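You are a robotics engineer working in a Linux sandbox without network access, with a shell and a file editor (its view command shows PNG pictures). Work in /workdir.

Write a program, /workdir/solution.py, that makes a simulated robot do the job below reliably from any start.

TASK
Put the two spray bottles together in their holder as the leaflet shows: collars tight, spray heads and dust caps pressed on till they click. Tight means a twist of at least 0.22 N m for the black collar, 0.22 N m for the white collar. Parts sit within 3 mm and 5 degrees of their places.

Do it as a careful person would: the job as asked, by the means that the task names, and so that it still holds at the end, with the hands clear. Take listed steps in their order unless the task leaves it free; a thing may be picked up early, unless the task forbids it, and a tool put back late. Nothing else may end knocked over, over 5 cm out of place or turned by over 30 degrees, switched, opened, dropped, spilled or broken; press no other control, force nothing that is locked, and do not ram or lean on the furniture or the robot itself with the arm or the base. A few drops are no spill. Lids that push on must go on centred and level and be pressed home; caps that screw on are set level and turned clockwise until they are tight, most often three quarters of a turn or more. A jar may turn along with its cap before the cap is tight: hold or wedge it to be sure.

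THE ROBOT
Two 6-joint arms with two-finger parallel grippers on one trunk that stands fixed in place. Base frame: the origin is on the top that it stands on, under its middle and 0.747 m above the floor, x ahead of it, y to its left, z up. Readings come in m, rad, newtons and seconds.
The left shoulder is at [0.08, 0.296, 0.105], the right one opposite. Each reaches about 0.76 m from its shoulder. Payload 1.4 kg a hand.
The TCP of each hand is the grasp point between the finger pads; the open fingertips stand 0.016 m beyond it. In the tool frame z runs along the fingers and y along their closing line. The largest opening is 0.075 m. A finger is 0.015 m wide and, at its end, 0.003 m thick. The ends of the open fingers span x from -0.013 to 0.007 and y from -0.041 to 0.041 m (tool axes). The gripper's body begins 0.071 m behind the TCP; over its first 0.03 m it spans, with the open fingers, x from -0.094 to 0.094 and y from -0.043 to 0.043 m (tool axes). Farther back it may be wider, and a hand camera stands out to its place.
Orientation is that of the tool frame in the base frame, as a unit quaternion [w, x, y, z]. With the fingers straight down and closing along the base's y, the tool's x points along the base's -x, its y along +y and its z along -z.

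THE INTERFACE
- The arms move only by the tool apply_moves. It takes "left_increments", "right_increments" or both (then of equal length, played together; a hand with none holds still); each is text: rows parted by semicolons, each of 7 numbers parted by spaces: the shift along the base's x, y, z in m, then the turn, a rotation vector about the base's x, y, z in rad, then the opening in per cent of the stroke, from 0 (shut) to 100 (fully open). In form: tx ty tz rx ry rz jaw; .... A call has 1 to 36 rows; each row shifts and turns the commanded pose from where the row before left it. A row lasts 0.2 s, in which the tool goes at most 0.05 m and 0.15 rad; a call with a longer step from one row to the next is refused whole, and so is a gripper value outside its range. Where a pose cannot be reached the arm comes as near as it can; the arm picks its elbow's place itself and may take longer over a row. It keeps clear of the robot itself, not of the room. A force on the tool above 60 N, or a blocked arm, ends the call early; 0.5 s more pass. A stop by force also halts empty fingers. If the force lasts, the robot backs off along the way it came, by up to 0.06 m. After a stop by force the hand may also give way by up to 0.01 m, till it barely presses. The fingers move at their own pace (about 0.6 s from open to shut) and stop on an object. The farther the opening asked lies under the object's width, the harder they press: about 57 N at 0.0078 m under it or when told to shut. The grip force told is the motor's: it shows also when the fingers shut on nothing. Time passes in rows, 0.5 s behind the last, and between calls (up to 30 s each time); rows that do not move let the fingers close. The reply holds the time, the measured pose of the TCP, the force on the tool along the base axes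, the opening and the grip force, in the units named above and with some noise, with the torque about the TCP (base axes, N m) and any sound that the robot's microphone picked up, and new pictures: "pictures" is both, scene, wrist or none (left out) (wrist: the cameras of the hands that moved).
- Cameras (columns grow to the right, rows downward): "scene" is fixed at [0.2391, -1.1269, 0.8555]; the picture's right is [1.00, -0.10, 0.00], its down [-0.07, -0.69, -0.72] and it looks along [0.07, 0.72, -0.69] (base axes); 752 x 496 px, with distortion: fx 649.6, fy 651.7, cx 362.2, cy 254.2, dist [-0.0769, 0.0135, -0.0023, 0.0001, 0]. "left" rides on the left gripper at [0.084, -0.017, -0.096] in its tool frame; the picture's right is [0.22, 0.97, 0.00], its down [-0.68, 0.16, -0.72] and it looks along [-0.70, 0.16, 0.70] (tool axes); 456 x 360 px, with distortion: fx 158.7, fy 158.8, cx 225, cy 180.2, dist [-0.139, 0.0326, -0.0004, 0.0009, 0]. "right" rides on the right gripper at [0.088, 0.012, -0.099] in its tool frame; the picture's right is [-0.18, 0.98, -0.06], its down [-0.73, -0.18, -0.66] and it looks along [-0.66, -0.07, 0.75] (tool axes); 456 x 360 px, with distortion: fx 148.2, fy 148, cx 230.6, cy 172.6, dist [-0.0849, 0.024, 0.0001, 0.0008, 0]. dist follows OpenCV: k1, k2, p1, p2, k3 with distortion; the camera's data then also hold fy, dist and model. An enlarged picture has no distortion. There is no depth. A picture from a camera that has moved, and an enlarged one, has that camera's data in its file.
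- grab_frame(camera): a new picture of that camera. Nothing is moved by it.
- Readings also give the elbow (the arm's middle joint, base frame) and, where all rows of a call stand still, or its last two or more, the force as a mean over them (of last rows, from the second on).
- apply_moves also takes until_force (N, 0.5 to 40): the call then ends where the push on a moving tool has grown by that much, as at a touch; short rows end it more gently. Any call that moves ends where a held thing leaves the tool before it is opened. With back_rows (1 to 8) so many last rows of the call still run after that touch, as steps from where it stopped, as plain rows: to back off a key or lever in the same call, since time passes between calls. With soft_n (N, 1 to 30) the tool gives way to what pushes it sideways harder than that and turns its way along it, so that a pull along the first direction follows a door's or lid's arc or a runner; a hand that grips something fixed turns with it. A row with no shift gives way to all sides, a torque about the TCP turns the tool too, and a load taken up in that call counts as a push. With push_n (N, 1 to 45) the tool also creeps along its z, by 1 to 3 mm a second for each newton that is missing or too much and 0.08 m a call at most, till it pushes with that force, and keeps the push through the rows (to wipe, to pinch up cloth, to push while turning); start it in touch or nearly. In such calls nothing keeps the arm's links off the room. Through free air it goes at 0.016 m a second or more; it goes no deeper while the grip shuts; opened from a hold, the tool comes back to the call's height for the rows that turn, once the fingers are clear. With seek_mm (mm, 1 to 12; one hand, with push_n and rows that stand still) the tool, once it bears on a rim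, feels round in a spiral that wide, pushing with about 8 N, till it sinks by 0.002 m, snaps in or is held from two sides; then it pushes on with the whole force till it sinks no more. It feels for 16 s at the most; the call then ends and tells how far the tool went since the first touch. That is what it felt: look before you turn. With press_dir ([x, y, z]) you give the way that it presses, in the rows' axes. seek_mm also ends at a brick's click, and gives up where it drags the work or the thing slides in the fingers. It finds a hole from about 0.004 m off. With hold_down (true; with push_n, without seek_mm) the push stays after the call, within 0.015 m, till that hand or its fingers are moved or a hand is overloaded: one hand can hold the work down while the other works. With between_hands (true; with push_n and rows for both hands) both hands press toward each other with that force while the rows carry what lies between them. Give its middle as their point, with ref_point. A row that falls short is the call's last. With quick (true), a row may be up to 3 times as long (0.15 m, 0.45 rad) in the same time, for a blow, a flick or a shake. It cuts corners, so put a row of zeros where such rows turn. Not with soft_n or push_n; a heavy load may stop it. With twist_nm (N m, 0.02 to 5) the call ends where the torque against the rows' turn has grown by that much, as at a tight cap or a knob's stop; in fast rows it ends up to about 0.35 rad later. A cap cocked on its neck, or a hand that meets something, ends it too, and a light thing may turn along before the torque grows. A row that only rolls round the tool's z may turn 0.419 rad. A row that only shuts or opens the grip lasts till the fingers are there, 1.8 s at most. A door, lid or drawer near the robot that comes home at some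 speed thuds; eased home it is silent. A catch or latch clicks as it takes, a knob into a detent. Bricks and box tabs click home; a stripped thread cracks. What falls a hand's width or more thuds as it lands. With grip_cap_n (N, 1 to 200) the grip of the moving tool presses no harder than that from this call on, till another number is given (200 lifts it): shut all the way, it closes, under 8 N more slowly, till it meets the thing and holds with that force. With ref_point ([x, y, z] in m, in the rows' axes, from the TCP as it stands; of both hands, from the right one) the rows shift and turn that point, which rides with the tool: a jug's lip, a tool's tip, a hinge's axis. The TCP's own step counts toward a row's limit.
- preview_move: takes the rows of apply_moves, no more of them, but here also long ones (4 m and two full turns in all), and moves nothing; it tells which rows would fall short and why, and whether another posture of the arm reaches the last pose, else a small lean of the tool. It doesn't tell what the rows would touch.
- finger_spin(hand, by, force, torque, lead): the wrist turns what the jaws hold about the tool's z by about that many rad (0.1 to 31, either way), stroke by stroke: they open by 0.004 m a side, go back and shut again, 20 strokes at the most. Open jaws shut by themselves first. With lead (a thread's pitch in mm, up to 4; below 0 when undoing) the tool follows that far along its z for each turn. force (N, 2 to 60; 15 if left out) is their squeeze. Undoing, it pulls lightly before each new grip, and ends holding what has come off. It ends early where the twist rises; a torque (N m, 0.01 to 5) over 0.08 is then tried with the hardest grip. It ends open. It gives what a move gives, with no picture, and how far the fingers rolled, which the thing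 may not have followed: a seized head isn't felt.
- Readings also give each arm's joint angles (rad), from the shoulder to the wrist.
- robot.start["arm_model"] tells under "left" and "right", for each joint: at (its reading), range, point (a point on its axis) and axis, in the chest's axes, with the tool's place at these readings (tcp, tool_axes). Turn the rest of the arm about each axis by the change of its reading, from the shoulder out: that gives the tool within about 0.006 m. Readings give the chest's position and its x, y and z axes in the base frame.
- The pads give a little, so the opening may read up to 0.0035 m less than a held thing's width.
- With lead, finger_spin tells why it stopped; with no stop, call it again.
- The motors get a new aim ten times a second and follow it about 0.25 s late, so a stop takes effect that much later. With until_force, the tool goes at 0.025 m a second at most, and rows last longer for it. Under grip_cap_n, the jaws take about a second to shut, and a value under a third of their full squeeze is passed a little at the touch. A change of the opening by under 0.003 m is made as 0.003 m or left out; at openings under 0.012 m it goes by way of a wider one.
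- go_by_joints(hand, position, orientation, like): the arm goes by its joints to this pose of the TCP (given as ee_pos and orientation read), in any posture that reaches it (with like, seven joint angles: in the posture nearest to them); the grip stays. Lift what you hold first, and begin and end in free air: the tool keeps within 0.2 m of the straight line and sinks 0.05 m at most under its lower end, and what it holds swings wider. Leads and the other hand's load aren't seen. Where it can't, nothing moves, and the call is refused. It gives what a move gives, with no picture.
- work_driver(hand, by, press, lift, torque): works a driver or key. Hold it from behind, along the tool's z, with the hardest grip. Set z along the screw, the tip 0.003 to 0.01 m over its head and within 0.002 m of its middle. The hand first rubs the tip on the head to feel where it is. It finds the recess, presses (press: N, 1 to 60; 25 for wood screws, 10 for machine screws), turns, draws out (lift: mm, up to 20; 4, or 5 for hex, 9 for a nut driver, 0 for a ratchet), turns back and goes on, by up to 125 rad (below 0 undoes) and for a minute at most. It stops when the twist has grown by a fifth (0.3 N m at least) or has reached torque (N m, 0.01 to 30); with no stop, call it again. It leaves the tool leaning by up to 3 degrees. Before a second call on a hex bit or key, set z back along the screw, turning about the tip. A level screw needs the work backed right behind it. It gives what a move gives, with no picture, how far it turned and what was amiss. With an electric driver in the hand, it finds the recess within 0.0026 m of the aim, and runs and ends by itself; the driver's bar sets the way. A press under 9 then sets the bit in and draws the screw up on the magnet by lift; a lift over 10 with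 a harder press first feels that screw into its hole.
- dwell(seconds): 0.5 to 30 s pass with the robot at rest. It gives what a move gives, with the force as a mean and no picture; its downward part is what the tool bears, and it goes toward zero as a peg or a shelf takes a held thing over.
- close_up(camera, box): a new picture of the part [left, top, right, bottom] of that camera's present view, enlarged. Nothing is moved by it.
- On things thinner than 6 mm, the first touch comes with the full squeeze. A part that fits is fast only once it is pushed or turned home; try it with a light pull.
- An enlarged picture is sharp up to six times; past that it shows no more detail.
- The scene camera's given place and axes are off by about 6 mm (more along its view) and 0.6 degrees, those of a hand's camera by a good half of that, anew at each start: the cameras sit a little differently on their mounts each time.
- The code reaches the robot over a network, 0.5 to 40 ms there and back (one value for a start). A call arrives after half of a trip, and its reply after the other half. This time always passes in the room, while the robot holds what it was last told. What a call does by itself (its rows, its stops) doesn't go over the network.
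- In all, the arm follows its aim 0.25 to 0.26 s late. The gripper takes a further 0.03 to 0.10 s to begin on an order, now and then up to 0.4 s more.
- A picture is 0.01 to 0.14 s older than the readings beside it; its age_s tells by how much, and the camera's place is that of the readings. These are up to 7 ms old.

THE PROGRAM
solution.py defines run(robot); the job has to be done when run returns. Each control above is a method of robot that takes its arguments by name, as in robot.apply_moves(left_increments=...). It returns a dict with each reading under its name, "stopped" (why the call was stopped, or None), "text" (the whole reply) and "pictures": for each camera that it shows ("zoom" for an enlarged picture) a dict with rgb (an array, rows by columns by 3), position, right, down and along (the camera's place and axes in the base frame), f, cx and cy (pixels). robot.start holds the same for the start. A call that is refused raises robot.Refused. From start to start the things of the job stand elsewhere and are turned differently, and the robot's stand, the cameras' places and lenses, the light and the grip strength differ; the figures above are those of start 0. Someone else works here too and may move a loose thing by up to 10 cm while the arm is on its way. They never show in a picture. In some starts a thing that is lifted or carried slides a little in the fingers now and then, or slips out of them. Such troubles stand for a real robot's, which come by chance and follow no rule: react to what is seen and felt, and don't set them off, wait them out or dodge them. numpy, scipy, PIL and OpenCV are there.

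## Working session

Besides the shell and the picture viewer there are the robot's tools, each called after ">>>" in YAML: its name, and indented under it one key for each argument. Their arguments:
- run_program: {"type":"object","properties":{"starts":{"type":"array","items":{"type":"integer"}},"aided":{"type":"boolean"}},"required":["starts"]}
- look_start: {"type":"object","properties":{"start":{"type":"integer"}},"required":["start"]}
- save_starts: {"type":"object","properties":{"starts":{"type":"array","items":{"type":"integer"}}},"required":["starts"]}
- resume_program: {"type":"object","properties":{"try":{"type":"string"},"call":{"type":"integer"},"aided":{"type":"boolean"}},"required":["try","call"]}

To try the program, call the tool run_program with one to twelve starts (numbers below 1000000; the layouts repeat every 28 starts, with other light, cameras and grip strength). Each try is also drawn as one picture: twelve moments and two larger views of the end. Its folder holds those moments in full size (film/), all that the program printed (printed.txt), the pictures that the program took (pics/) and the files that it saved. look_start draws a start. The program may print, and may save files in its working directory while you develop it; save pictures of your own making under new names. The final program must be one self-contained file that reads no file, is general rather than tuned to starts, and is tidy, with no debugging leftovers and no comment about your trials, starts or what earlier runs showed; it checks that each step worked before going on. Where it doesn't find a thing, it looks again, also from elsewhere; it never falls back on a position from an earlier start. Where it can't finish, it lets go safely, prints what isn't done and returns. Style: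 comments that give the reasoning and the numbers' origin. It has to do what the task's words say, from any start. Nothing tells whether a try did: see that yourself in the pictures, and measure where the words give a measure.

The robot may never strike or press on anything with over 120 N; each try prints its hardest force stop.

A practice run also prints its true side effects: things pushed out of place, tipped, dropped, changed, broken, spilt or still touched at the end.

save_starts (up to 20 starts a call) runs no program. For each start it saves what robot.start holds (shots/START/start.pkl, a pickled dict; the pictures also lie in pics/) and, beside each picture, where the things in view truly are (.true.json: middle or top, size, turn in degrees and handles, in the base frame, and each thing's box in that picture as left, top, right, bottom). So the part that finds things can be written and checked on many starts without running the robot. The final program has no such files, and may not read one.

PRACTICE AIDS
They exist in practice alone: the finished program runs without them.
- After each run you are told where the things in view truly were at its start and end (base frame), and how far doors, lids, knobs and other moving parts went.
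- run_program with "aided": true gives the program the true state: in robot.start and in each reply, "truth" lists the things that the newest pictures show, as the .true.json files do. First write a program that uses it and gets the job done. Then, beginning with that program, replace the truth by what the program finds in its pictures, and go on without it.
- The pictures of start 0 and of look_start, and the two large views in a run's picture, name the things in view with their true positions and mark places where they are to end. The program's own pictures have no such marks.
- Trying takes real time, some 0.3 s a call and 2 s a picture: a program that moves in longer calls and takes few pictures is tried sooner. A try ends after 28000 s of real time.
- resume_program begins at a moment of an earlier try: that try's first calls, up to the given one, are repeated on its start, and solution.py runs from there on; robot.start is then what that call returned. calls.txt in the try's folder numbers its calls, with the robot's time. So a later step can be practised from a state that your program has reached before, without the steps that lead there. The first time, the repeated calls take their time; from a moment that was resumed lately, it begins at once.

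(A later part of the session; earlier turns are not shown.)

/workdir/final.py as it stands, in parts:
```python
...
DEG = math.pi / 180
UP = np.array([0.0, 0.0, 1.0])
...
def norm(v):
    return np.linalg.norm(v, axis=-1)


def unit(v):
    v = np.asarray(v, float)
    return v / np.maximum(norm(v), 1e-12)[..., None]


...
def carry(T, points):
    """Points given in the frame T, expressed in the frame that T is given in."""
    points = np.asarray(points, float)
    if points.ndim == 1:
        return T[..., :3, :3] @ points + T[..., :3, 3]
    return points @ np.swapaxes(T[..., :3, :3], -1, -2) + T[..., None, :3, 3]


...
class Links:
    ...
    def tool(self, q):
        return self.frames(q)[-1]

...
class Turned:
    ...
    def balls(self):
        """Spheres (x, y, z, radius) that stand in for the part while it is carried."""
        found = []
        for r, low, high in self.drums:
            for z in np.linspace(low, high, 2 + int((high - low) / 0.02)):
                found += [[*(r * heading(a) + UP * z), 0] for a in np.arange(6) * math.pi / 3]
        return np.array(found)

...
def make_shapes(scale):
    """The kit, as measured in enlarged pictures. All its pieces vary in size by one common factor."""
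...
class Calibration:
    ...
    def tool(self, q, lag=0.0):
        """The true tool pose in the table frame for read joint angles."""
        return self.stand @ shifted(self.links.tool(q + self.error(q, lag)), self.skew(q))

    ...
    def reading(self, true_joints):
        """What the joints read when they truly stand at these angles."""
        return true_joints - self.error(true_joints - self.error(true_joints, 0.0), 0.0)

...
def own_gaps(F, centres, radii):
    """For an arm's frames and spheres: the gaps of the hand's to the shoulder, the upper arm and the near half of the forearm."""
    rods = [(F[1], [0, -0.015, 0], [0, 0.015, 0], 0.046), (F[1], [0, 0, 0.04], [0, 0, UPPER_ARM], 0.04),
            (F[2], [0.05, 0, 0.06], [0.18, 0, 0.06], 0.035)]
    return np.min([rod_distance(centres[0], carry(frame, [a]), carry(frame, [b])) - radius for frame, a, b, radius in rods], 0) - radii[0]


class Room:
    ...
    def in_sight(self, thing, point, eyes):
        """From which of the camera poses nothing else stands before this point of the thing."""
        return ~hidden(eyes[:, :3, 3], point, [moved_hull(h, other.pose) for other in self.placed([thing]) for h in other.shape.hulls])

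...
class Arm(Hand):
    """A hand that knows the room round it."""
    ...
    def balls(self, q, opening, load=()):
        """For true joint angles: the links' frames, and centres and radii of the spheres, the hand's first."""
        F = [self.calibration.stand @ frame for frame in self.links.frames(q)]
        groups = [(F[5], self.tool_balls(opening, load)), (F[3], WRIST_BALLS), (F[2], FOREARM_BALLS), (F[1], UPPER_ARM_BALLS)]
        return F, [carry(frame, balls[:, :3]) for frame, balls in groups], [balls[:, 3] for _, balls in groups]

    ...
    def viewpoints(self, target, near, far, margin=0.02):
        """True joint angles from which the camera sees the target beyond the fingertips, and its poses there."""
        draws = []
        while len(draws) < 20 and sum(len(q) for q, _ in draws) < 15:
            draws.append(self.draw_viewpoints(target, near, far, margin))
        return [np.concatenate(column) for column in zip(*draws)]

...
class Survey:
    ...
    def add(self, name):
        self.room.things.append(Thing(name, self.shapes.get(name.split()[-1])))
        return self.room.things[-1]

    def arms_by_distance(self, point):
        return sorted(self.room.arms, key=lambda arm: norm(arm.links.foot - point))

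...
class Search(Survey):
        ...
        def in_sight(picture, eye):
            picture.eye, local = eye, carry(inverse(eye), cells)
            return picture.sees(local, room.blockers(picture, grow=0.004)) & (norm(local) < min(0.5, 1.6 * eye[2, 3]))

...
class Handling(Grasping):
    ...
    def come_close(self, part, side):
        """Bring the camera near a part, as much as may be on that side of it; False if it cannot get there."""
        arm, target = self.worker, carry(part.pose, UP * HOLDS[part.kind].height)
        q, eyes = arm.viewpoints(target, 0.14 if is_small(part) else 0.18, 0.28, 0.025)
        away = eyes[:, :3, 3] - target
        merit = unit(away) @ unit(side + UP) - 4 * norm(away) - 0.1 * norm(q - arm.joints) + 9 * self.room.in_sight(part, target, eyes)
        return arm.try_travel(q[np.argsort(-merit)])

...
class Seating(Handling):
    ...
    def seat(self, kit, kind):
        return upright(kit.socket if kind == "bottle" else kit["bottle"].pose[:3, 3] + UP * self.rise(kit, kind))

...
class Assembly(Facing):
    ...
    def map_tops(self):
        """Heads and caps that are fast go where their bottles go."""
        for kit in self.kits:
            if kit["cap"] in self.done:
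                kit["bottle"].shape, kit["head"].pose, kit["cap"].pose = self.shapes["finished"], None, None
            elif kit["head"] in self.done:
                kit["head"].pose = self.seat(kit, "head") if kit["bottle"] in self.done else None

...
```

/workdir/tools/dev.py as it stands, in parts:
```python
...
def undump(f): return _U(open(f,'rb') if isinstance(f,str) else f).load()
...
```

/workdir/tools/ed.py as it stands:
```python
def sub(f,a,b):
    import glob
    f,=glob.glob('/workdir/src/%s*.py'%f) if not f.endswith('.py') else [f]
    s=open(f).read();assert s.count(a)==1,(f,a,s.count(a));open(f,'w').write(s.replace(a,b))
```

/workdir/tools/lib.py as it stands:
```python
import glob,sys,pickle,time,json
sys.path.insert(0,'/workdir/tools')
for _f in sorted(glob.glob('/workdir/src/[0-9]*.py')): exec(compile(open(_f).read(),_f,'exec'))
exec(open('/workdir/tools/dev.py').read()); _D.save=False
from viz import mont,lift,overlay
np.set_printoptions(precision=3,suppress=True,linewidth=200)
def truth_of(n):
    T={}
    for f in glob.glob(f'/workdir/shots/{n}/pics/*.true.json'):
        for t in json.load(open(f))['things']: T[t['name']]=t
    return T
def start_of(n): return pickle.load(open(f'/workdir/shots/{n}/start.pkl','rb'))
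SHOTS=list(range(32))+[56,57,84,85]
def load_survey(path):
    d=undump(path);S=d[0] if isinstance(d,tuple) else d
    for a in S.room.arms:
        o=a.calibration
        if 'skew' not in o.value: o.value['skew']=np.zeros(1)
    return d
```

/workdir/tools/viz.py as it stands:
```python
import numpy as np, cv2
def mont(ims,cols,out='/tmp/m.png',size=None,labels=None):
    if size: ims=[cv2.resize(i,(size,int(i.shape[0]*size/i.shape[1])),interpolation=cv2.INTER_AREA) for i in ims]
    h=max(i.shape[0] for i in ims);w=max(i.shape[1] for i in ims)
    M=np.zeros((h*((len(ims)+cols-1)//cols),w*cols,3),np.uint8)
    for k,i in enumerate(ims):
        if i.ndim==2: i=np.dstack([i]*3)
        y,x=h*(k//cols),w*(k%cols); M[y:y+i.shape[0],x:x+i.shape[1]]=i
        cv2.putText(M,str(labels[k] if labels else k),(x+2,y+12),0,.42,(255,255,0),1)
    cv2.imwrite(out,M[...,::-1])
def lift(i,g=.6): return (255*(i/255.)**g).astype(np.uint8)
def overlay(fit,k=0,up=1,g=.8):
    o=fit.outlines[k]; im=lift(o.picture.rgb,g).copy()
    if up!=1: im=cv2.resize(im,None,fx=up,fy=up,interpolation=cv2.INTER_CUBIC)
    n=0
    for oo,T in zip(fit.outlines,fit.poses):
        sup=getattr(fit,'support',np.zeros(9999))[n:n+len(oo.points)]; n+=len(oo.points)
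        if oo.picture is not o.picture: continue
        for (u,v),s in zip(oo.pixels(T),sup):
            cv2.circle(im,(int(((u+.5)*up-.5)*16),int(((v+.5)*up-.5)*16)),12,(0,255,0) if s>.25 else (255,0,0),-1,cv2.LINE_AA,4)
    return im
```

```bash
cd /workdir && grep -n "def in_sight" -A22 src/*.py && grep -n "def viewpoints" -A32 src/*.py && cat src/90_assembly.py
```

```text
src/70_planner.py:77:    def in_sight(self, thing, point, eyes):
src/70_planner.py-78-        """From which of the camera poses nothing else stands before this point of the thing."""
src/70_planner.py-79-        return ~hidden(eyes[:, :3, 3], point, [moved_hull(h, other.pose) for other in self.placed([thing]) for h in other.shape.hulls])
src/70_planner.py-80-
src/70_planner.py-81-    def blockers(self, picture, but=(), grow=-0.5 * MM):
src/70_planner.py-82-        to_camera = inverse(picture.eye)
src/70_planner.py-83-        return [moved_hull(h, to_camera @ thing.pose, grow) for thing in self.placed(but) for h in thing.shape.hulls]
src/70_planner.py-84-
src/70_planner.py-85-
src/70_planner.py-86-class Arm(Hand):
src/70_planner.py-87-    """A hand that knows the room round it."""
src/70_planner.py-88-
src/70_planner.py-89-    def __init__(self, robot, side, room):
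src/70_planner.py-90-        super().__init__(robot, side)
src/70_planner.py-91-        self.room, self.random, self.table_warmths = room, np.random.default_rng(0), []
src/70_planner.py-92-        self.mishaps = np.zeros((0, 6))    # the postures in which something has gone wrong
src/70_planner.py-93-        foot = Thing(side + " foot", Blocks(1, [(80, 206, 0, 22, 0), (72, 72, 22, 145, 0)], [], 50), upright(self.links.foot))
src/70_planner.py-94-        _, centres, radii = self.balls(self.joints, self.opening)
src/70_planner.py-95-        room.widen(np.vstack(centres), np.concatenate(radii))
src/70_planner.py-96-        room.widen(carry(foot.pose, foot.shape.corners))
src/70_planner.py-97-        room.things.append(foot)
src/70_planner.py-98-        room.arms.append(self)
src/70_planner.py-99-
--
src/82_search.py:149:        def in_sight(picture, eye):
src/82_search.py-150-            picture.eye, local = eye, carry(inverse(eye), cells)
src/82_search.py-151-            return picture.sees(local, room.blockers(picture, grow=0.004)) & (norm(local) < min(0.5, 1.6 * eye[2, 3]))
src/82_search.py-152-
src/82_search.py-153-        arm.whole.masks, room.unseen = arm.masks(), TALLEST_PART
src/82_search.py-154-        for number in range(18):
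src/82_search.py-155-            if not any(thing in self.missing for thing in wanted):
src/82_search.py-156-                break
src/82_search.py-157-            targets = self.random.choice(cells, 6, p=chance / chance.sum())
src/82_search.py-158-            q, eyes = (np.concatenate(c) for c in zip(*[[v[:12] for v in arm.viewpoints(t, 0.24, 0.42)] for t in targets]))
src/82_search.py-159-            arm.try_travel(q[np.argsort([-in_sight(arm.whole, eye).astype(float) @ chance for eye in eyes])])
src/82_search.py-160-            # What does not turn up may lie on another face, or have been taken for another part.
src/82_search.py-161-            doubted = [part for part in room.placed() if number >= 4 and is_small(part) and part.middle[2] < 0.03]
src/82_search.py-162-            picture = self.examine(arm, faces if number < 6 else ALL_FACES, centre, doubted)
src/82_search.py-163-            colours = np.log(sample(picture.smooth, picture.project(carry(inverse(picture.eye), cells))) + 8)
src/82_search.py-164-            chance *= np.where(in_sight(picture, picture.eye), np.where(like_table(picture, colours), 0.35, 0.1), 1)
src/82_search.py-165-            trace("scan", number, [thing.name for thing in self.missing])
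src/82_search.py-166-        room.unseen = 0.0
src/82_search.py-167-        lost = [thing.name for thing in wanted if thing in self.missing]
src/82_search.py-168-        if lost:
src/82_search.py-169-            raise Trouble("not found: " + ", ".join(lost))
src/82_search.py-170-
src/82_search.py-171-
src/70_planner.py:277:    def viewpoints(self, target, near, far, margin=0.02):
src/70_planner.py-278-        """True joint angles from which the camera sees the target beyond the fingertips, and its poses there."""
src/70_planner.py-279-        draws = []
src/70_planner.py-280-        while len(draws) < 20 and sum(len(q) for q, _ in draws) < 15:
src/70_planner.py-281-            draws.append(self.draw_viewpoints(target, near, far, margin))
src/70_planner.py-282-        return [np.concatenate(column) for column in zip(*draws)]
src/70_planner.py-283-
src/70_planner.py-284-    def draw_viewpoints(self, target, near, far, margin):
src/70_planner.py-285-        bearing = math.atan2(*(target - self.links.foot)[1::-1])
src/70_planner.py-286-        # Any way that the hand can be turned, with the target anywhere in the picture.
src/70_planner.py-287-        turns = self.links.tool(self.random.uniform([bearing - 1.4, 0, 0.8, 0.6, 0.6, -2], [bearing + 1.4, 0, 3.3, 0.6, 2.55, 2], (4000, 6)))
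src/70_planner.py-288-        away = self.random.uniform(near, far, len(turns))
src/70_planner.py-289-        local = self.whole.rays(self.random.uniform(45, self.whole.size - 45, (len(turns), 2))) * away[:, None]
src/70_planner.py-290-        tools = pose(turns[:, :3, :3], target) @ upright(-carry(self.calibration.mount, local))
src/70_planner.py-291-        q, eyes = self.calibration.joints(tools), tools @ self.calibration.mount
src/70_planner.py-292-        good = (eyes[:, 2, 3] - target[2] > 0.5 * away) & (local[:, 2] > 0.57 * away) & (self.slack(q) > 0.05)
src/70_planner.py-293-        good &= (q[:, 1] > -0.7) & (np.abs(q[:, 4] - math.pi / 2) < 1)
src/70_planner.py-294-        good = np.flatnonzero(good & ~hidden(local, np.zeros(3), [moved_hull(GRIPPER_SHADE, inverse(self.calibration.mount))]))[:600]
src/70_planner.py-295-        good = good[self.ball_gaps(q[good], self.opening).min(-1) > margin]
src/70_planner.py-296-        return q[good], eyes[good]
src/70_planner.py-297-
src/70_planner.py-298-
# ---------------------------------------------------------------------------------------------
# The job: the leaflet's steps in their order, each for both bottles, and each checked.
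# ---------------------------------------------------------------------------------------------

STEPS = ("bottle", "pump", "collar", "head", "cap", "label")
MOST_TRIES = 10    # for one part


class Assembly(Facing):
    def __init__(self, robot):
        super().__init__(robot)
        self.done, self.tries, self.presses = set(), Counter(), Counter()

    def fit(self, kit, kind):
        part = kit[kind]
        if self.held not in (part, None):
            self.free_hand()
        if kind == "label":
            return self.face_front(kit)
        if kind == "collar":
            self.start_thread(kit)
            return self.tighten(kit)
        self.worker.clicked = False
        if not kit.lies_under(part.pose):    # one that was left on its seat may only lack the press
            if part is not self.held:
                self.fetch(part, self.seat(kit, kind))
            place = self.insert(kit)
            self.release()
            part.pose = place
        if not is_small(part):
            return self.is_seated(kit, kind)
        if not self.worker.clicked:
            self.press_home(kit, part)
        return True

    def back_out(self):
        """After trouble, take the held part clear of its seat. Returns whether it is still in the hand and free."""
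        arm, part = self.worker, self.held
        kit, part.pose = self.kit_of(part), None
        arm.grip(0)
        if not kit.lies_under(self.held_pose):
            return arm.opening > 0.003
        # Over a socket, fingers that have lost their part may have shut on what stands there.
        if not self.grips_it():
            return False
        if is_small(part) and self.landing is not None:    # it might take the bottle along
            arm.pursue(self.landing)
            return False
        short = self.seat(kit, part.kind)[2, 3] + HOLDS[part.kind].lift - self.held_pose[2, 3]
        clear = shifted(arm.tool, UP * max(short, 0))
        arm.pursue(clear)
        with suppress(Trouble):    # and higher if it can, for a stretched arm stays short of its aim
            arm.pursue(shifted(clear, UP * 0.018))
        return True

    def free_hand(self):
        """Leave the worker empty and raised. What it still holds is set down, not dropped."""
        arm, part = self.worker, self.held
        with suppress(Trouble):
            if part and self.back_out():
                self.set_down(self.free_places(part, 30, 0.3))
        if self.held:
            kit, part.pose, self.held = self.kit_of(part), self.held_pose, None
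            arm.relax()
            arm.grip(self.width + 0.008)
            if kit.lies_under(part.pose):
                part.pose = self.seat(kit, part.kind)
            else:
                self.lose(part)
        arm.rise(0.14)

    def review(self):
        """See whether the bottles, and the pumps that nothing covers yet, are still in their places."""
        for kit in self.kits:
            bare = not kit.turned and not kit.lies_under(kit["collar"].pose)
            for part in [kit["bottle"]] + [kit["pump"]] * bare:
                if part in self.done and not (kit["bottle"] in self.done and self.is_seated(kit, part.kind)):
                    self.done.discard(part)
                    self.lose(part)
            for part in filter(is_small, kit.values()):
                if kit["bottle"] not in self.done and part not in self.done and kit.lies_under(part.pose):
                    self.lose(part)

    def map_tops(self):
        """Heads and caps that are fast go where their bottles go."""
        for kit in self.kits:
            if kit["cap"] in self.done:
                kit["bottle"].shape, kit["head"].pose, kit["cap"].pose = self.shapes["finished"], None, None
            elif kit["head"] in self.done:
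                kit["head"].pose = self.seat(kit, "head") if kit["bottle"] in self.done else None

    def recover(self):
        """A part that is still well in the hand gets a second go. Otherwise take a fresh look at things."""
        self.worker.mishaps = np.vstack([self.worker.mishaps, self.worker.joints])
        second_go = self.held and not self.staging and self.tries[self.held] < 2
        if not (second_go and self.back_out() and self.grips_it() and self.measure_held()):
            self.free_hand()
            self.review()

    def next_step(self):
        """The first one that is not done. Those of a kit end at a part that has been given up."""
        first = [(kit, kind) for kit in self.kits for kind in [kind for kind in STEPS if kit[kind] not in self.done][:1]]
        return min(((kit, kind) for kit, kind in first if self.tries[kit[kind]] < MOST_TRIES),
                   key=lambda step: STEPS.index(step[1]), default=None)

    def prepare(self):
        self.find_holder()
        self.calibrate_worker()
        self.park(self.helper)
        self.sight_fingers(self.helper)
        self.take_stock()

    def assemble(self):
        while step := self.next_step():
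            kit, kind = step
            self.tries[kit[kind]] += 1
            self.map_tops()
            trace_step(self, kit, kind)
            try:
                if self.fit(kit, kind):
                    self.done.add(kit[kind])
                    self.tries[kit[kind]] -= 1
                    self.worker.mishaps = self.worker.mishaps[:0]
                if not self.next_step():
                    self.review()
            except Exception as trouble:    # also a refused call, or a fit that breaks down on an odd picture
                print(f"{kit[kind].name}: {trouble}")
                trace("TROUBLE", tru(kit[kind].name), crash_text(trouble))
                with suppress(Exception):
                    self.recover()


def run(robot):
    job = Assembly(robot)
    try:
        job.prepare()
        job.assemble()
    except Exception as trouble:
        print(f"Cannot go on: {trouble}")
        trace("TROUBLE", crash_text(trouble))
    with suppress(Exception):
        job.free_hand()
        job.worker.rise(0.22)
    undone = [name for names in KITS for name in names if name not in {part.name for part in job.done}]
    print("Not done: " + ", ".join(undone) if undone else "Both spray bottles are together.")
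```

```bash
cd /workdir && cat src/20_kinematics.py && grep -n "in_sight\|viewpoints(" src/*.py
```

```text
# ---------------------------------------------------------------------------------------------
# The arm's links. The lengths are the distances between the joint axes of robot.start["arm_model"].
# ---------------------------------------------------------------------------------------------

SHOULDER = np.array([0.02, 0.0, 0.105])
UPPER_ARM = 0.264
FOREARM = np.array([0.245, 0.0, 0.06])
WRIST_DROP = 0.074
WRIST_TO_TCP = np.array([0.044, 0.0, 0.1663])
FINGERS_DOWN = np.diag([-1.0, 1.0, -1.0])
MASSES = [(1, 1.5, [0, 0, 0.13]), (2, 1.0, [0.12, 0, 0.055]), (3, 0.47, [0.005, 0, -0.06]),    # link, kg, centre
          (4, 0.4, [0, 0, -0.035]), (5, 0.6, [-0.033, 0, -0.08])]
REAL_JOINTS = [0, 1, 3, 4, 5, 6]    # the third of the seven readings is a joint that this arm lacks


class Links:
    """Kinematics of one arm. Angles count as on the right arm; three of the left arm's are mirrored."""

    def __init__(self, model):
        self.foot = np.array([model["point"][0][0], model["point"][0][1], 0.0])
        mirrored = model["axis"][0][2] < 0
        self.sign = np.array([-1, 1, 1, 1, -1, -1]) if mirrored else np.ones(6)
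        self.zero = np.array([0, 0, 0, 0, math.pi if mirrored else 0, 0])
        ends = self.from_readings(np.array(model["range"]).T)
        self.low, self.high = ends.min(0), ends.max(0)

    def from_readings(self, angles):
        return np.asarray(angles)[..., REAL_JOINTS] * self.sign + self.zero

    def frames(self, q):
        """Poses of the turret, upper arm, forearm, wrist link, roll motor and tool."""
        q = np.asarray(q, float)
        R1 = about(2, q[..., 0])
        R2 = R1 @ about(1, q[..., 1])
        R3 = R2 @ about(1, q[..., 2] - math.pi / 2)
        R4 = R3 @ about(1, q[..., 3] - math.pi / 2)
        R5 = R4 @ about(0, math.pi / 2 - q[..., 4])
        R6 = R5 @ about(2, -q[..., 5]) @ FINGERS_DOWN
        shoulder = self.foot + R1 @ SHOULDER
        elbow = shoulder + R2[..., 2] * UPPER_ARM
        knuckle = elbow + R3 @ FOREARM
        wrist = knuckle - R4[..., 2] * WRIST_DROP
        return [pose(R1, self.foot), pose(R2, shoulder), pose(R3, elbow), pose(R4, knuckle),
                pose(R5, wrist), pose(R6, wrist + R6 @ WRIST_TO_TCP)]

    def tool(self, q):
        return self.frames(q)[-1]

    def joints(self, T):
        """The elbow-up joint angles for tool poses; NaN where the arm is too short."""
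        R = T[..., :3, :3]
        wrist = T[..., :3, 3] - R @ WRIST_TO_TCP - self.foot
        q1 = np.arctan2(wrist[..., 1], wrist[..., 0])
        M = about(2, -q1) @ R @ FINGERS_DOWN
        pitch = np.arctan2(M[..., 0, 2], M[..., 2, 2])
        q5 = math.pi / 2 + np.arcsin(np.clip(M[..., 1, 2], -1, 1))
        q6 = np.arctan2(-M[..., 1, 0], M[..., 1, 1])
        out = norm(wrist[..., :2]) + WRIST_DROP * np.sin(pitch) - SHOULDER[0]
        up = wrist[..., 2] + WRIST_DROP * np.cos(pitch) - SHOULDER[2]
        span, fore = np.hypot(out, up), norm(FOREARM)
        with np.errstate(invalid="ignore"):
            bend = np.arccos((span ** 2 - UPPER_ARM ** 2 - fore ** 2) / (2 * UPPER_ARM * fore))
        q2 = np.arctan2(out, up) - np.arctan2(fore * np.sin(bend), UPPER_ARM + fore * np.cos(bend))
        q3 = bend + math.atan2(FOREARM[2], FOREARM[0])
        return np.stack([q1, q2, q3, pitch + math.pi - q2 - q3, q5, q6], -1)

    def gravity(self, q):
        """The torque of the links' weight about each joint (N m), from rough masses for such an arm."""
        F = self.frames(q)
        torque = np.zeros(np.shape(q))
        for joint in range(1, 5):
            axis = -F[4][..., :3, 0] if joint == 4 else F[joint][..., :3, 1]
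            for link, mass, centre in MASSES[joint - 1:]:
                lever = carry(F[link], centre) - F[joint][..., :3, 3]
                torque[..., joint] += 9.81 * mass * (lever[..., 0] * axis[..., 1] - lever[..., 1] * axis[..., 0])
        return torque

    def slack(self, q):
        """How far the joint nearest to an end is from it (rad); negative where out of reach."""
        return np.nan_to_num(np.minimum(q - self.low, self.high - q), nan=-9.0).min(-1)


src/70_planner.py:77:    def in_sight(self, thing, point, eyes):
src/70_planner.py:277:    def viewpoints(self, target, near, far, margin=0.02):
src/70_planner.py:281:            draws.append(self.draw_viewpoints(target, near, far, margin))
src/70_planner.py:284:    def draw_viewpoints(self, target, near, far, margin):
src/80_survey.py:39:        q, _ = arm.viewpoints(target, near, far, 0.015)
src/80_survey.py:100:            q, eyes = arm.viewpoints(self.holder.middle, near, far, 0.02 if self.room.unseen else 0.035)
src/80_survey.py:101:            q = q[self.room.in_sight(self.holder, self.holder.middle, eyes)]
src/82_search.py:149:        def in_sight(picture, eye):
src/82_search.py:158:            q, eyes = (np.concatenate(c) for c in zip(*[[v[:12] for v in arm.viewpoints(t, 0.24, 0.42)] for t in targets]))
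src/82_search.py:159:            arm.try_travel(q[np.argsort([-in_sight(arm.whole, eye).astype(float) @ chance for eye in eyes])])
src/82_search.py:164:            chance *= np.where(in_sight(picture, picture.eye), np.where(like_table(picture, colours), 0.35, 0.1), 1)
src/85_handling.py:41:        q, eyes = arm.viewpoints(target, 0.14 if is_small(part) else 0.18, 0.28, 0.025)
src/85_handling.py:43:        merit = unit(away) @ unit(side + UP) - 4 * norm(away) - 0.1 * norm(q - arm.joints) + 9 * self.room.in_sight(part, target, eyes)
```

```bash
cd /workdir && sed -n 1,175p src/70_planner.py && grep -n "def hidden" -A16 src/*.py && grep -n "def moved_hull" -A8 src/*.py
```

```text
# ---------------------------------------------------------------------------------------------
# Keeping clear. The arm is a set of spheres (x, y, z, radius in mm), sized from pictures of it.
# ---------------------------------------------------------------------------------------------

FINGER_BALLS = np.array([(6, 1, 14.5, 1.5), (-5, 1, 14.5, 1.5), (5, 2, 3, 2.5), (-13, 2, 3, 2.5), (4, 4, -12, 4),
                         (-10, 4, -12, 4), (-25, 4, -12, 4), (1, 8, -29, 7), (-17, 8, -29, 7), (-35, 8, -29, 7),
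                         (-2, 12, -45, 10), (-25, 12, -45, 10), (-48, 12, -45, 10), (-3, 20, -62, 14),
                         (-32, 20, -62, 14), (-62, 18, -62, 14), (-90, 18, -64, 13)]) * MM
FINGERTIPS = [side * len(FINGER_BALLS) + ball for side in (0, 1) for ball in range(4)]
BODY_BALLS = np.array([(x, y, -85, 17) for x in (-5, -45, -85) for y in (-33, 0, 33)] + [(-85, 0, -108, 18)]
                      + [(-44, 0, z, 33) for z in (-115, -150, -185)]) * MM
WRIST_BALLS = np.array([(55, 0, -74, 42), (40, 0, -35, 38), (0, 0, 0, 48)]) * MM
FOREARM_BALLS = np.array([(0, 0, 0, 55), (50, 0, 50, 48), (100, 0, 60, 38), (150, 0, 60, 38), (200, 0, 60, 38)]) * MM
UPPER_ARM_BALLS = np.array([(0, 0, 130, 40), (0, 0, 170, 40), (0, 0, 210, 40)]) * MM
MAST_BALLS = np.array([(-140 * s, 0, 110 + 410 * s, 26) for s in np.linspace(0, 1, 16)]
                      + [(-140, 0, 560, 28), (-115, 0, 640, 75)]) * MM
# The robot takes its feet for rods (start, end, radius), which stand out farther than they do; sized by preview_move.
FOOT_RODS = [([0, -0.079, 0.043], [0, 0.079, 0.043], 0.042), ([0, 0, 0.03], [0, 0, 0.06], 0.056)]
GRIPPER_BODY = hull(box_corners((-0.1, 0.012), (-0.075, 0.075), (-0.2, -0.045)))
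GRIPPER_SHADE = hull(box_corners((-0.1, 0.018), (-0.065, 0.065), (-0.2, 0.02)))    # with the open fingers and a border
CEILING = 0.68       # a shelf hangs over the table a little above the mast's head
ELBOW_BACK = -1.25   # rad; how far the shoulder may lean back, for work right at the arm's foot
LEANS = (0, 0.04, 0.08)    # rad; a push that leans outward is stronger there, and it takes twice that to tip a bottle


def own_gaps(F, centres, radii):
    """For an arm's frames and spheres: the gaps of the hand's to the shoulder, the upper arm and the near half of the forearm."""
    rods = [(F[1], [0, -0.015, 0], [0, 0.015, 0], 0.046), (F[1], [0, 0, 0.04], [0, 0, UPPER_ARM], 0.04),
            (F[2], [0.05, 0, 0.06], [0.18, 0, 0.06], 0.035)]
    return np.min([rod_distance(centres[0], carry(frame, [a]), carry(frame, [b])) - radius for frame, a, b, radius in rods], 0) - radii[0]


class Room:
    """What the arms must keep clear of."""

    def __init__(self):
        mast = Turned(1, [(0, 0, 0), (50, 0, 0), (50, 100, 0), (0, 100, 0)], [(50, 0, 45), (40, 45, 100)], 9)
        self.things, self.arms = [Thing("mast", mast, np.eye(4))], []
        self.unseen = 0.3    # things not yet found may stand this high; the leaflet is the tallest
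        self.inside, self.walls = np.zeros((0, 2)), None

    def widen(self, centres, radius=0.0):
        """Take discs as lying inside the room. Walls are straight, so none cuts their convex hull."""
        rims = np.reshape(centres, (-1, 1, 3)) + np.reshape(radius, (-1, 1, 1)) * heading(np.arange(12) * math.pi / 6)
        outline = ConvexHull(np.vstack([self.inside, rims.reshape(-1, 3)[:, :2]]))
        self.inside, self.walls = outline.points[outline.vertices], outline.equations

    def placed(self, but=()):
        return [thing for thing in self.things if thing.pose is not None and thing not in but]

    def gaps(self, points, ignore=()):
        """Distance of points (a list of them) from the things and arms, counted up to 0.15 m."""
        gap = np.full(len(points), 0.15)
        groups = [(centres, radii + 0.012)    # the robot keeps its arms apart by a margin of its own
                  for arm in self.arms if arm not in ignore for centres, radii in zip(*arm.balls(arm.joints, arm.opening)[1:])]
        for centres, radii in groups + [(MAST_BALLS[:, :3], MAST_BALLS[:, 3])]:
            middle = centres.mean(0)
            near = np.flatnonzero(cdist(points, [middle])[:, 0] < gap + (norm(centres - middle) + radii).max())
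            gap[near] = np.minimum(gap[near], (cdist(points[near], centres) - radii).min(1))
        for thing in self.placed(ignore):
            size = norm(thing.shape.corners - thing.shape.middle).max()
            near = np.flatnonzero(cdist(points, [thing.middle])[:, 0] < gap + size)
            gap[near] = np.minimum(gap[near], thing.shape.distance(carry(inverse(thing.pose), points[near])))
        return gap

    def locate(self, picture, eye, own=None):
        """Note in a picture where it was taken from, and what the arms hide in it."""
        balls = MAST_BALLS
        for arm in self.arms:
            _, centres, radii = arm.balls(arm.joints, arm.opening)
            skip = 2 * (arm is own)
            balls = np.vstack([balls, np.column_stack([np.vstack(centres[skip:]), np.concatenate(radii[skip:])])])
        balls = np.column_stack([carry(inverse(eye), balls[:, :3]), balls[:, 3]])
        picture.eye, picture.balls = eye, balls[norm(balls[:, :3]) > 1.3 * balls[:, 3]]    # the mast's head may be the eye
        return picture

    def in_sight(self, thing, point, eyes):
        """From which of the camera poses nothing else stands before this point of the thing."""
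        return ~hidden(eyes[:, :3, 3], point, [moved_hull(h, other.pose) for other in self.placed([thing]) for h in other.shape.hulls])

    def blockers(self, picture, but=(), grow=-0.5 * MM):
        to_camera = inverse(picture.eye)
        return [moved_hull(h, to_camera @ thing.pose, grow) for thing in self.placed(but) for h in thing.shape.hulls]


class Arm(Hand):
    """A hand that knows the room round it."""

    def __init__(self, robot, side, room):
        super().__init__(robot, side)
        self.room, self.random, self.table_warmths = room, np.random.default_rng(0), []
        self.mishaps = np.zeros((0, 6))    # the postures in which something has gone wrong
        foot = Thing(side + " foot", Blocks(1, [(80, 206, 0, 22, 0), (72, 72, 22, 145, 0)], [], 50), upright(self.links.foot))
        _, centres, radii = self.balls(self.joints, self.opening)
        room.widen(np.vstack(centres), np.concatenate(radii))
        room.widen(carry(foot.pose, foot.shape.corners))
        room.things.append(foot)
        room.arms.append(self)

    def masks(self):
        return [moved_hull(h, inverse(self.calibration.mount), 0.5 * MM) for h in Fingers(self.opening).hulls + [GRIPPER_BODY]]

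    def framed(self, picture):
        calibration = self.calibration
        # The camera's axes are told to a digit more than the tool's quaternion.
        fine = self.links.joints(pose((picture.told @ inverse(calibration.told_mount))[:3, :3], self.read[:3, 3]))
        if np.abs(fine - self.q).max() < 0.02:
            self.q = fine
        picture.masks = self.masks()
        if self.table_warmths:
            picture.table_warmth = np.median(self.table_warmths)
        return self.room.locate(picture, self.tool @ calibration.mount, self)

    def glance(self):
        return self.framed(Picture(self.robot.grab_frame(camera=self.side)["pictures"][self.side]))

    def look(self, points):
        """A close-up of points in the table frame, or None if they are out of view."""
        picture = close_up(self.robot, self.side, self.whole, carry(inverse(self.tool @ self.calibration.mount), points))
        return picture and self.framed(picture)

    def tool_balls(self, opening, load):
        fingers = FINGER_BALLS + [0, opening / 2, 0, 0]
        mount = self.calibration.mount
        camera = mount[:3, 3] - 0.013 * mount[:3, 2]
        stalk = [(*(camera + share * (np.array([-0.02, 0, -0.125]) - camera)), 0.01) for share in (0.3, 0.6)]
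        return np.vstack([fingers, fingers * [1, -1, 1, 1], BODY_BALLS, [(*camera, 0.02)], stalk, *load])

    def balls(self, q, opening, load=()):
        """For true joint angles: the links' frames, and centres and radii of the spheres, the hand's first."""
        F = [self.calibration.stand @ frame for frame in self.links.frames(q)]
        groups = [(F[5], self.tool_balls(opening, load)), (F[3], WRIST_BALLS), (F[2], FOREARM_BALLS), (F[1], UPPER_ARM_BALLS)]
        return F, [carry(frame, balls[:, :3]) for frame, balls in groups], [balls[:, 3] for _, balls in groups]

    def ball_gaps(self, q, opening, load=(), ignore=()):
        """For true joint angles: the gap of each sphere."""
        F, centres, radii = self.balls(q, opening, load)
        points, room = np.concatenate(centres, -2), self.room
        gap = room.gaps(points.reshape(-1, 3), [self, *ignore]).reshape(points.shape[:-1])
        gap = np.minimum(gap, points[..., 2] - room.unseen * (norm(points[..., :2] - self.links.foot[:2]) > 0.13))
        gap = np.minimum(gap, CEILING - points[..., 2])
        # The room's known outline is no wall itself, so the usual margin is not kept from it.
        gap = np.minimum(gap, 0.03 - (points[..., :2] @ room.walls[:, :2].T + room.walls[:, 2]).max(-1)) - np.concatenate(radii)
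        # The arm's own links are known far better than the room, so gaps to them count threefold.
        hand = gap[..., :len(radii[0])]
        hand[:] = np.minimum(hand, 3 * own_gaps(F, centres, radii))
        # These are shunned but not ruled out, for the robot would only stop short.
        for foot in (arm.links.foot for arm in room.arms):
            for start, end, radius in FOOT_RODS:
                hand[:] = np.minimum(hand, np.maximum(2 * (rod_distance(centres[0], foot + start, foot + end) - radius - radii[0]), 0.005))
        return gap

    def slack(self, q):
        """The room that the joints have left at true angles q (rad). A nearly straight elbow leaves none for corrections."""
        posture = np.minimum(q[..., 1] - ELBOW_BACK, 0.4 * (q[..., 2] - 0.44))
        return np.minimum(self.links.slack(self.calibration.reading(q)), np.nan_to_num(posture))

    def leeway(self, q):
        """About how far the tool can be turned (rad). With the wrist bent far aside, a small turn takes much of the slack."""
        return self.slack(q) * np.nan_to_num(np.sin(q[..., 4]))

    def strength(self, tools, point, lean=0.0):
        """How hard (N) the tool can push down from each pose; the robot takes no aim that the arm could not get to."""
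        q = self.calibration.joints(tools)
        gives = np.multiply.outer(np.arange(6, HARDEST_PRESS + 1, 6), self.bearing_down(tools, 1, point, lean) - q)
        able = (self.links.slack(self.calibration.reading(q + gives)) > 0) & (np.abs(gives).max(-1) < MOST_GIVE)
        able &= own_gaps(*self.balls(q + gives, 0.01)).min(-1) > -0.003    # the spheres are that much too large
        return 6 * able.cumprod(0).sum(0)

    def weakness(self, tools, point):
        return HARDEST_PRESS - np.mean([self.strength(tools, point, lean) for lean in LEANS], 0)

    def best_lean(self, T, point):
        return max(LEANS, key=lambda lean: self.strength(T, point, lean))

src/30_shapes.py:17:def hidden(points, eye, hulls):
src/30_shapes.py-18-    """Which of the points have one of the hulls between them and the eye."""
src/30_shapes.py-19-    result = np.zeros(len(points), bool)
src/30_shapes.py-20-    for planes in hulls:
src/30_shapes.py-21-        at_eye = planes[:, :3] @ eye + planes[:, 3]
src/30_shapes.py-22-        if at_eye.max() < 0:
src/30_shapes.py-23-            continue
src/30_shapes.py-24-        slope = points @ planes[:, :3].T + planes[:, 3] - at_eye
src/30_shapes.py-25-        slope[np.abs(slope) < 1e-12] = 1e-12
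src/30_shapes.py-26-        crossing = -at_eye / slope
src/30_shapes.py-27-        enter = np.where(slope < 0, crossing, 0).max(1)
src/30_shapes.py-28-        leave = np.where(slope > 0, crossing, 1).min(1)
src/30_shapes.py-29-        result |= np.maximum(enter, 0) < np.minimum(leave, 1)
src/30_shapes.py-30-    return result
src/30_shapes.py-31-
src/30_shapes.py-32-
src/30_shapes.py-33-def outside(beyond):
src/30_shapes.py:10:def moved_hull(planes, T, grow=0.0):
src/30_shapes.py-11-    """The planes of a hull after the pose T (which may also scale), pushed outward by grow."""
src/30_shapes.py-12-    scale = norm(T[:3, 0])
src/30_shapes.py-13-    normals = planes[:, :3] @ T[:3, :3].T / scale
src/30_shapes.py-14-    return np.column_stack([normals, planes[:, 3] * scale - normals @ T[:3, 3] - grow])
src/30_shapes.py-15-
src/30_shapes.py-16-
src/30_shapes.py-17-def hidden(points, eye, hulls):
src/30_shapes.py-18-    """Which of the points have one of the hulls between them and the eye."""
```

```bash
cd /workdir && cat exp/full.py | head -120; ls exp; ls -d */ ; ls runs 2>/dev/null | tail -5; cat exp/facefeas.py
```

```text
run=guarded(run)
cont.py
e1.py
e10.py
e2.py
e3.py
e4.py
e5.py
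e6.py
e7.py
e8.py
e9.py
errmodel.py
exp1.py
facefeas.py
feas.py
fingerfit.py
full.py
h1.py
hold.py
holderfit.py
label.py
labeldata.py
labeldata2.py
leaf.py
leafdata.py
meet.py
oracle.py
partfit.py
phys.py
pushn.py
s1.py
s2.py
s3.py
s4.py
shapeopt.py
shapeopt2.py
t1.py
t2.py
t3.py
t4.py
data/
exp/
old/
pics/
runs/
shots/
src/
src_039/
src_041/
src_042/
src_044/
src_046/
src_047/
src_048/
start0/
tools/
048_start400
048_start402
048_start410
048_start413
048_start416
exec(open('/workdir/tools/lib.py').read())
import io,contextlib
seen=set()
def sweep(s,way,speed): s.q=s.calibration.reading(np.array(way[-1]))
Arm.sweep=sweep
for d in sorted(glob.glob('/workdir/runs/04[46]_*'))+sorted(glob.glob('/workdir/runs/03[78]_*')):
    n=int(d.split('start')[-1])%28
    if n in seen: continue
    seen.add(n)
    f=sorted(glob.glob(d+'/ck_cap1_*'))
    if not f: continue
    S=undump(f[0]);S.shapes=make_shapes(S.scale);S.held=None
    if S.worker is not S.arms_by_distance(S.holder.middle)[0]: seen.discard(n);continue
    for k in S.kits: S.done|={k['cap'],k['head']}
    S.map_tops();arm=S.worker;arm.mishaps=np.zeros((0,6));o=[];t=time.time()
    front=unit(np.cross(S.kits[1].socket-S.kits[0].socket,UP));fb=math.atan2(front[1],front[0])/DEG
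    for kit in S.kits:
        b=kit['bottle'];b.pose=S.seat(kit,'bottle')
        for a in (175,-175,5):
          with contextlib.redirect_stdout(io.StringIO()):
            ok=S.come_close(b,1.5*front);v=(arm.tool@arm.calibration.mount)[:3,3]-b.middle
            o.append('v%.0f/%.0f'%((math.atan2(v[1],v[0])/DEG-fb+180)%360-180,math.asin(unit(v)[2])/DEG) if ok else 'NOVIEW')
            try:
                pick,made=S.turning_pick(kit,a*DEG);o.append('%.0f'%(made/DEG))
                arm.asked_opening=arm.opening=pick.opening
                arm.travel(arm.calibration.joints(drawn_back(arm,b.pose@pick.turned@pick.grasp.tool,OVER_THE_CAP)))
                arm.q=arm.calibration.reading(arm.calibration.joints(drawn_back(arm,b.pose@upright([0,0,0],made)@pick.turned@pick.grasp.tool,0.062)))
            except Trouble as e: o.append('<%s>'%e)
        o.append('|')
    print(n,*o,'%.0fs'%(time.time()-t))
```

```bash
cd /workdir && cat tools/lib.py | head -80; grep -n "^HOLDS" -A10 src/*.py; grep -n "def rod_distance" -A8 src/*.py; grep -n "def is_seated" -A22 src/*.py
```

```text
import glob,sys,pickle,time,json
sys.path.insert(0,'/workdir/tools')
for _f in sorted(glob.glob('/workdir/src/[0-9]*.py')): exec(compile(open(_f).read(),_f,'exec'))
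exec(open('/workdir/tools/dev.py').read()); _D.save=False
from viz import mont,lift,overlay
np.set_printoptions(precision=3,suppress=True,linewidth=200)
def truth_of(n):
    T={}
    for f in glob.glob(f'/workdir/shots/{n}/pics/*.true.json'):
        for t in json.load(open(f))['things']: T[t['name']]=t
    return T
def start_of(n): return pickle.load(open(f'/workdir/shots/{n}/start.pkl','rb'))
SHOTS=list(range(32))+[56,57,84,85]
def load_survey(path):
    d=undump(path);S=d[0] if isinstance(d,tuple) else d
    for a in S.room.arms:
        o=a.calibration
        if 'skew' not in o.value: o.value['skew']=np.zeros(1)
    return d
src/84_grasping.py:10:HOLDS = {"bottle": Hold(0.048, 0.030, 0.0436, 35, 0.026), "pump": Hold(0.0098, 0.0028, 0.0118, 20, 0.089),
src/84_grasping.py-11-         "collar": Hold(0.0072, 0.0, 0.0276, 25, 0.032), "head": Hold(0.0083, 0.0, 0.0144, 20, 0.013),
src/84_grasping.py-12-         "cap": Hold(0.019, 0.005, 0.0249, 20, 0.033)}
src/84_grasping.py-13-Grasp = namedtuple("Grasp", "tool width cost")    # tool: its pose in the part's frame
src/84_grasping.py-14-Pick = namedtuple("Pick", "arm grasp turned opening goal")
src/84_grasping.py-15-FINGERTIP = 0.016    # beyond the TCP
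src/84_grasping.py-16-PADS = upright([0, 0, 0.009])    # where they touch a part, in the tool frame
src/84_grasping.py-17-BEARINGS = np.arange(0, 360, 10) * DEG
src/84_grasping.py-18-SPINS = upright([0, 0, 0], BEARINGS)
src/84_grasping.py-19-HOP_COST = 1.0       # for each pick
src/84_grasping.py-20-FAR_ARM_COST = 3.0   # for the arm that stands farther from the holder
src/30_shapes.py:42:def rod_distance(points, a, b):
src/30_shapes.py-43-    along = np.clip(((points - a) * (b - a)).sum(-1) / ((b - a) ** 2).sum(-1), 0, 1)
src/30_shapes.py-44-    return norm(points - a - along[..., None] * (b - a))
src/30_shapes.py-45-
src/30_shapes.py-46-
src/30_shapes.py-47-def box_corners(x, y, z):
src/30_shapes.py-48-    return np.array([[a, b, c] for a in x for b in y for c in z], float)
src/30_shapes.py-49-
src/30_shapes.py-50-
src/86_seating.py:24:    def is_seated(self, kit, kind):
src/86_seating.py-25-        """Look whether a part is on its seat. It counts as gone only if close views from both sides do not show it."""
src/86_seating.py-26-        part = kit[kind]
src/86_seating.py-27-        part.pose = self.seat(kit, kind)
src/86_seating.py-28-        for side in (None, self.holder.pose[:3, 1], -self.holder.pose[:3, 1]):
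src/86_seating.py-29-            if side is not None and not self.come_close(part, side) or self.measure(part, 0.005, 0.002):
src/86_seating.py-30-                return True
src/86_seating.py-31-        self.lose(part)
src/86_seating.py-32-        return False
src/86_seating.py-33-
src/86_seating.py-34-    def take_aim(self, kit):
src/86_seating.py-35-        """Measure the held part and what it goes onto from one posture, so that the arm's errors cancel."""
src/86_seating.py-36-        part, bottle, pump = self.held, kit["bottle"], kit["pump"]
src/86_seating.py-37-        seen = {part: self.measure_held() or part.kind == "cap"}    # a clear cap hardly shows against a light wall
src/86_seating.py-38-        if part is not bottle:
src/86_seating.py-39-            seen[bottle] = self.measure(bottle, 0.005)
src/86_seating.py-40-        # By the third try both have been looked at from elsewhere, and it is this view that is poor.
src/86_seating.py-41-        if not all(seen.values()) and self.tries[part] < 3:
src/86_seating.py-42-            raise Trouble(f"the {min(seen, key=seen.get).name} is not seen where it should be")
src/86_seating.py-43-        point = self.seat(kit, part.kind)[:3, 3]
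src/86_seating.py-44-        if part.kind == "collar" and pump.pose is not None and self.measure(pump, 0.004):
src/86_seating.py-45-            point[:2] += 0.6 * (pump.pose[:2, 3] - point[:2])    # its flange may stand out over the neck
src/86_seating.py-46-        return point
```

```bash
cd /workdir && python - <<'EOF'
exec(open('/workdir/tools/ed.py').read())
sub('85', '''        merit = unit(away) @ unit(side + UP) - 4 * norm(away) - 0.1 * norm(q - arm.joints) + 9 * self.room.in_sight(part, target, eyes)
        return''', '''        free = self.room.in_sight(part, target, eyes) & arm.sees_past_itself(q, target, eyes)
        merit = unit(away) @ unit(side + UP) - 4 * norm(away) - 0.1 * norm(q - arm.joints) + 9 * free
        return''')
sub('70', '''    def draw_viewpoints(self, target, near, far, margin):''', '''    def sees_past_itself(self, q, target, eyes):
        """From which of the viewpoints the line of sight passes clear of the arm's own shoulder and links."""
        lines = target + (eyes[:, None, :3, 3] - target) * np.linspace(0.2, 0.9, 8)[:, None]
        return own_gaps(self.balls(q, self.opening)[0], [lines], [0.01]).min(-1) > 0

    def draw_viewpoints(self, target, near, far, margin):''')
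EOF
cat > exp/pastself.py <<'EOF'
exec(open('/workdir/tools/lib.py').read())
import io,contextlib
seen=set()
def sweep(s,way,speed): s.q=s.calibration.reading(np.array(way[-1]))
Arm.sweep=sweep
for d in sorted(glob.glob('/workdir/runs/048_*'))+sorted(glob.glob('/workdir/runs/04[46]_*'))+sorted(glob.glob('/workdir/runs/03[78]_*')):
    n=int(d.split('start')[-1])%28
    if n in seen: continue
    f=sorted(glob.glob(d+'/ck_cap1_*'))
    if not f: continue
    seen.add(n)
    S=undump(f[0]);S.shapes=make_shapes(S.scale);S.held=None
    if S.worker is not S.arms_by_distance(S.holder.middle)[0]: seen.discard(n);continue
    for k in S.kits: S.done|={k['cap'],k['head']}
    S.map_tops();arm=S.worker;arm.mishaps=np.zeros((0,6));o=[];t=time.time()
    front=unit(np.cross(S.kits[1].socket-S.kits[0].socket,UP));fb=math.atan2(front[1],front[0])/DEG
    for kit in S.kits:
        b=kit['bottle'];b.pose=S.seat(kit,'bottle')
        target=carry(b.pose,UP*0.048)
        q,eyes=arm.viewpoints(target,0.18,0.28,0.025)
        o.append('n%d past %.2f'%(len(q),arm.sees_past_itself(q,target,eyes).mean()))
        for a in range(3):
          with contextlib.redirect_stdout(io.StringIO()):
            ok=S.come_close(b,1.5*front);v=(arm.tool@arm.calibration.mount)[:3,3]-b.middle
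            o.append('v%.0f/%.0f'%((math.atan2(v[1],v[0])/DEG-fb+180)%360-180,math.asin(unit(v)[2])/DEG) if ok else 'NOVIEW')
        o.append('|')
    print(n,*o,'%.0fs'%(time.time()-t))
print(arm.sees_past_itself(np.zeros((0,6)),target,np.zeros((0,4,4))))
EOF
timeout 560 python exp/pastself.py
```

```text
0 n248 past 1.00 v-7/32 v21/49 v1/41 | n272 past 1.00 v-15/30 v-20/34 v5/38 | 1s
1 n137 past 0.95 v-45/55 v10/66 v33/52 | n141 past 0.99 v18/27 v9/43 v5/27 | 1s
6 n241 past 1.00 v-7/45 v29/62 v16/31 | n234 past 1.00 v14/54 v36/56 v21/62 | 1s
8 n291 past 1.00 v-8/42 v7/37 v-5/34 | n276 past 1.00 v-16/32 v-5/35 v-2/32 | 1s
10 n114 past 0.99 v-30/50 v7/41 v-1/31 | n155 past 1.00 v1/33 v-16/37 v-5/37 | 1s
18 n174 past 1.00 v-7/35 v-6/31 v0/31 | n190 past 1.00 v-19/45 v-13/34 v10/28 | 1s
21 n288 past 1.00 v-18/51 v1/36 v9/26 | n294 past 1.00 v-16/32 v-1/39 v-0/48 | 1s
5 n200 past 1.00 v-7/29 v1/31 v6/35 | n269 past 1.00 v-4/43 v-31/31 v7/40 | 1s
26 n282 past 1.00 v-10/45 v-9/31 v4/28 | n271 past 1.00 v-0/38 v-10/37 v-8/47 | 1s
2 n149 past 1.00 v7/43 v-22/61 v-2/48 | n183 past 1.00 v9/34 v5/36 v6/31 | 2s
3 n223 past 1.00 v10/32 v-4/32 v-6/31 | n178 past 1.00 v-7/29 v-9/32 v-4/27 | 1s
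7 n262 past 1.00 v6/38 v-11/43 v2/26 | n202 past 1.00 v-2/38 v7/31 v-8/30 | 1s
14 n311 past 1.00 v-21/32 v-5/43 v-7/31 | n269 past 1.00 v-19/49 v11/30 v24/32 | 1s
15 n168 past 0.99 v4/37 v-3/28 v19/42 | n221 past 1.00 v-7/36 v-10/29 v-11/26 | 1s
16 n188 past 0.99 v13/30 v7/45 v-8/33 | n269 past 1.00 v-4/37 v2/39 v13/33 | 1s
19 n172 past 1.00 v-4/46 v-22/52 v-21/57 | n229 past 1.00 v-10/37 v17/38 v6/45 | 1s
20 n247 past 1.00 v1/30 v-0/40 v-16/40 | n324 past 1.00 v-28/31 v-9/30 v-13/40 | 1s
4 n107 past 0.99 v-19/48 v-23/50 v-17/50 | n180 past 1.00 v17/38 v-0/28 v-3/27 | 2s
9 n222 past 1.00 v2/42 v-13/36 v-8/38 | n246 past 1.00 v-19/35 v-13/35 v-9/48 | 1s
11 n170 past 1.00 v-2/25 v8/33 v-3/35 | n199 past 1.00 v-2/40 v3/27 v-1/30 | 1s
12 n185 past 1.00 v8/47 v8/41 v-5/47 | n219 past 1.00 v11/34 v3/38 v-10/26 | 1s
13 n206 past 1.00 v10/34 v0/28 v2/28 | n233 past 1.00 v-6/27 v10/28 v-5/35 | 1s
17 n235 past 1.00 v-1/44 v30/35 v9/35 | n282 past 1.00 v-3/44 v-9/37 v-10/48 | 1s
22 n235 past 1.00 v-14/39 v-13/29 v15/29 | n246 past 1.00 v-7/34 v-13/31 v-11/32 | 1s
23 n211 past 1.00 v-10/47 v-14/29 v8/27 | n249 past 1.00 v-4/29 v8/39 v9/28 | 1s
25 n198 past 1.00 v-22/42 v1/37 v1/30 | n219 past 1.00 v7/44 v3/37 v-1/41 | 1s
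27 n201 past 1.00 v-7/30 v-33/34 v-15/33 | n220 past 1.00 v6/41 v3/32 v-4/36 | 1s
[]
```

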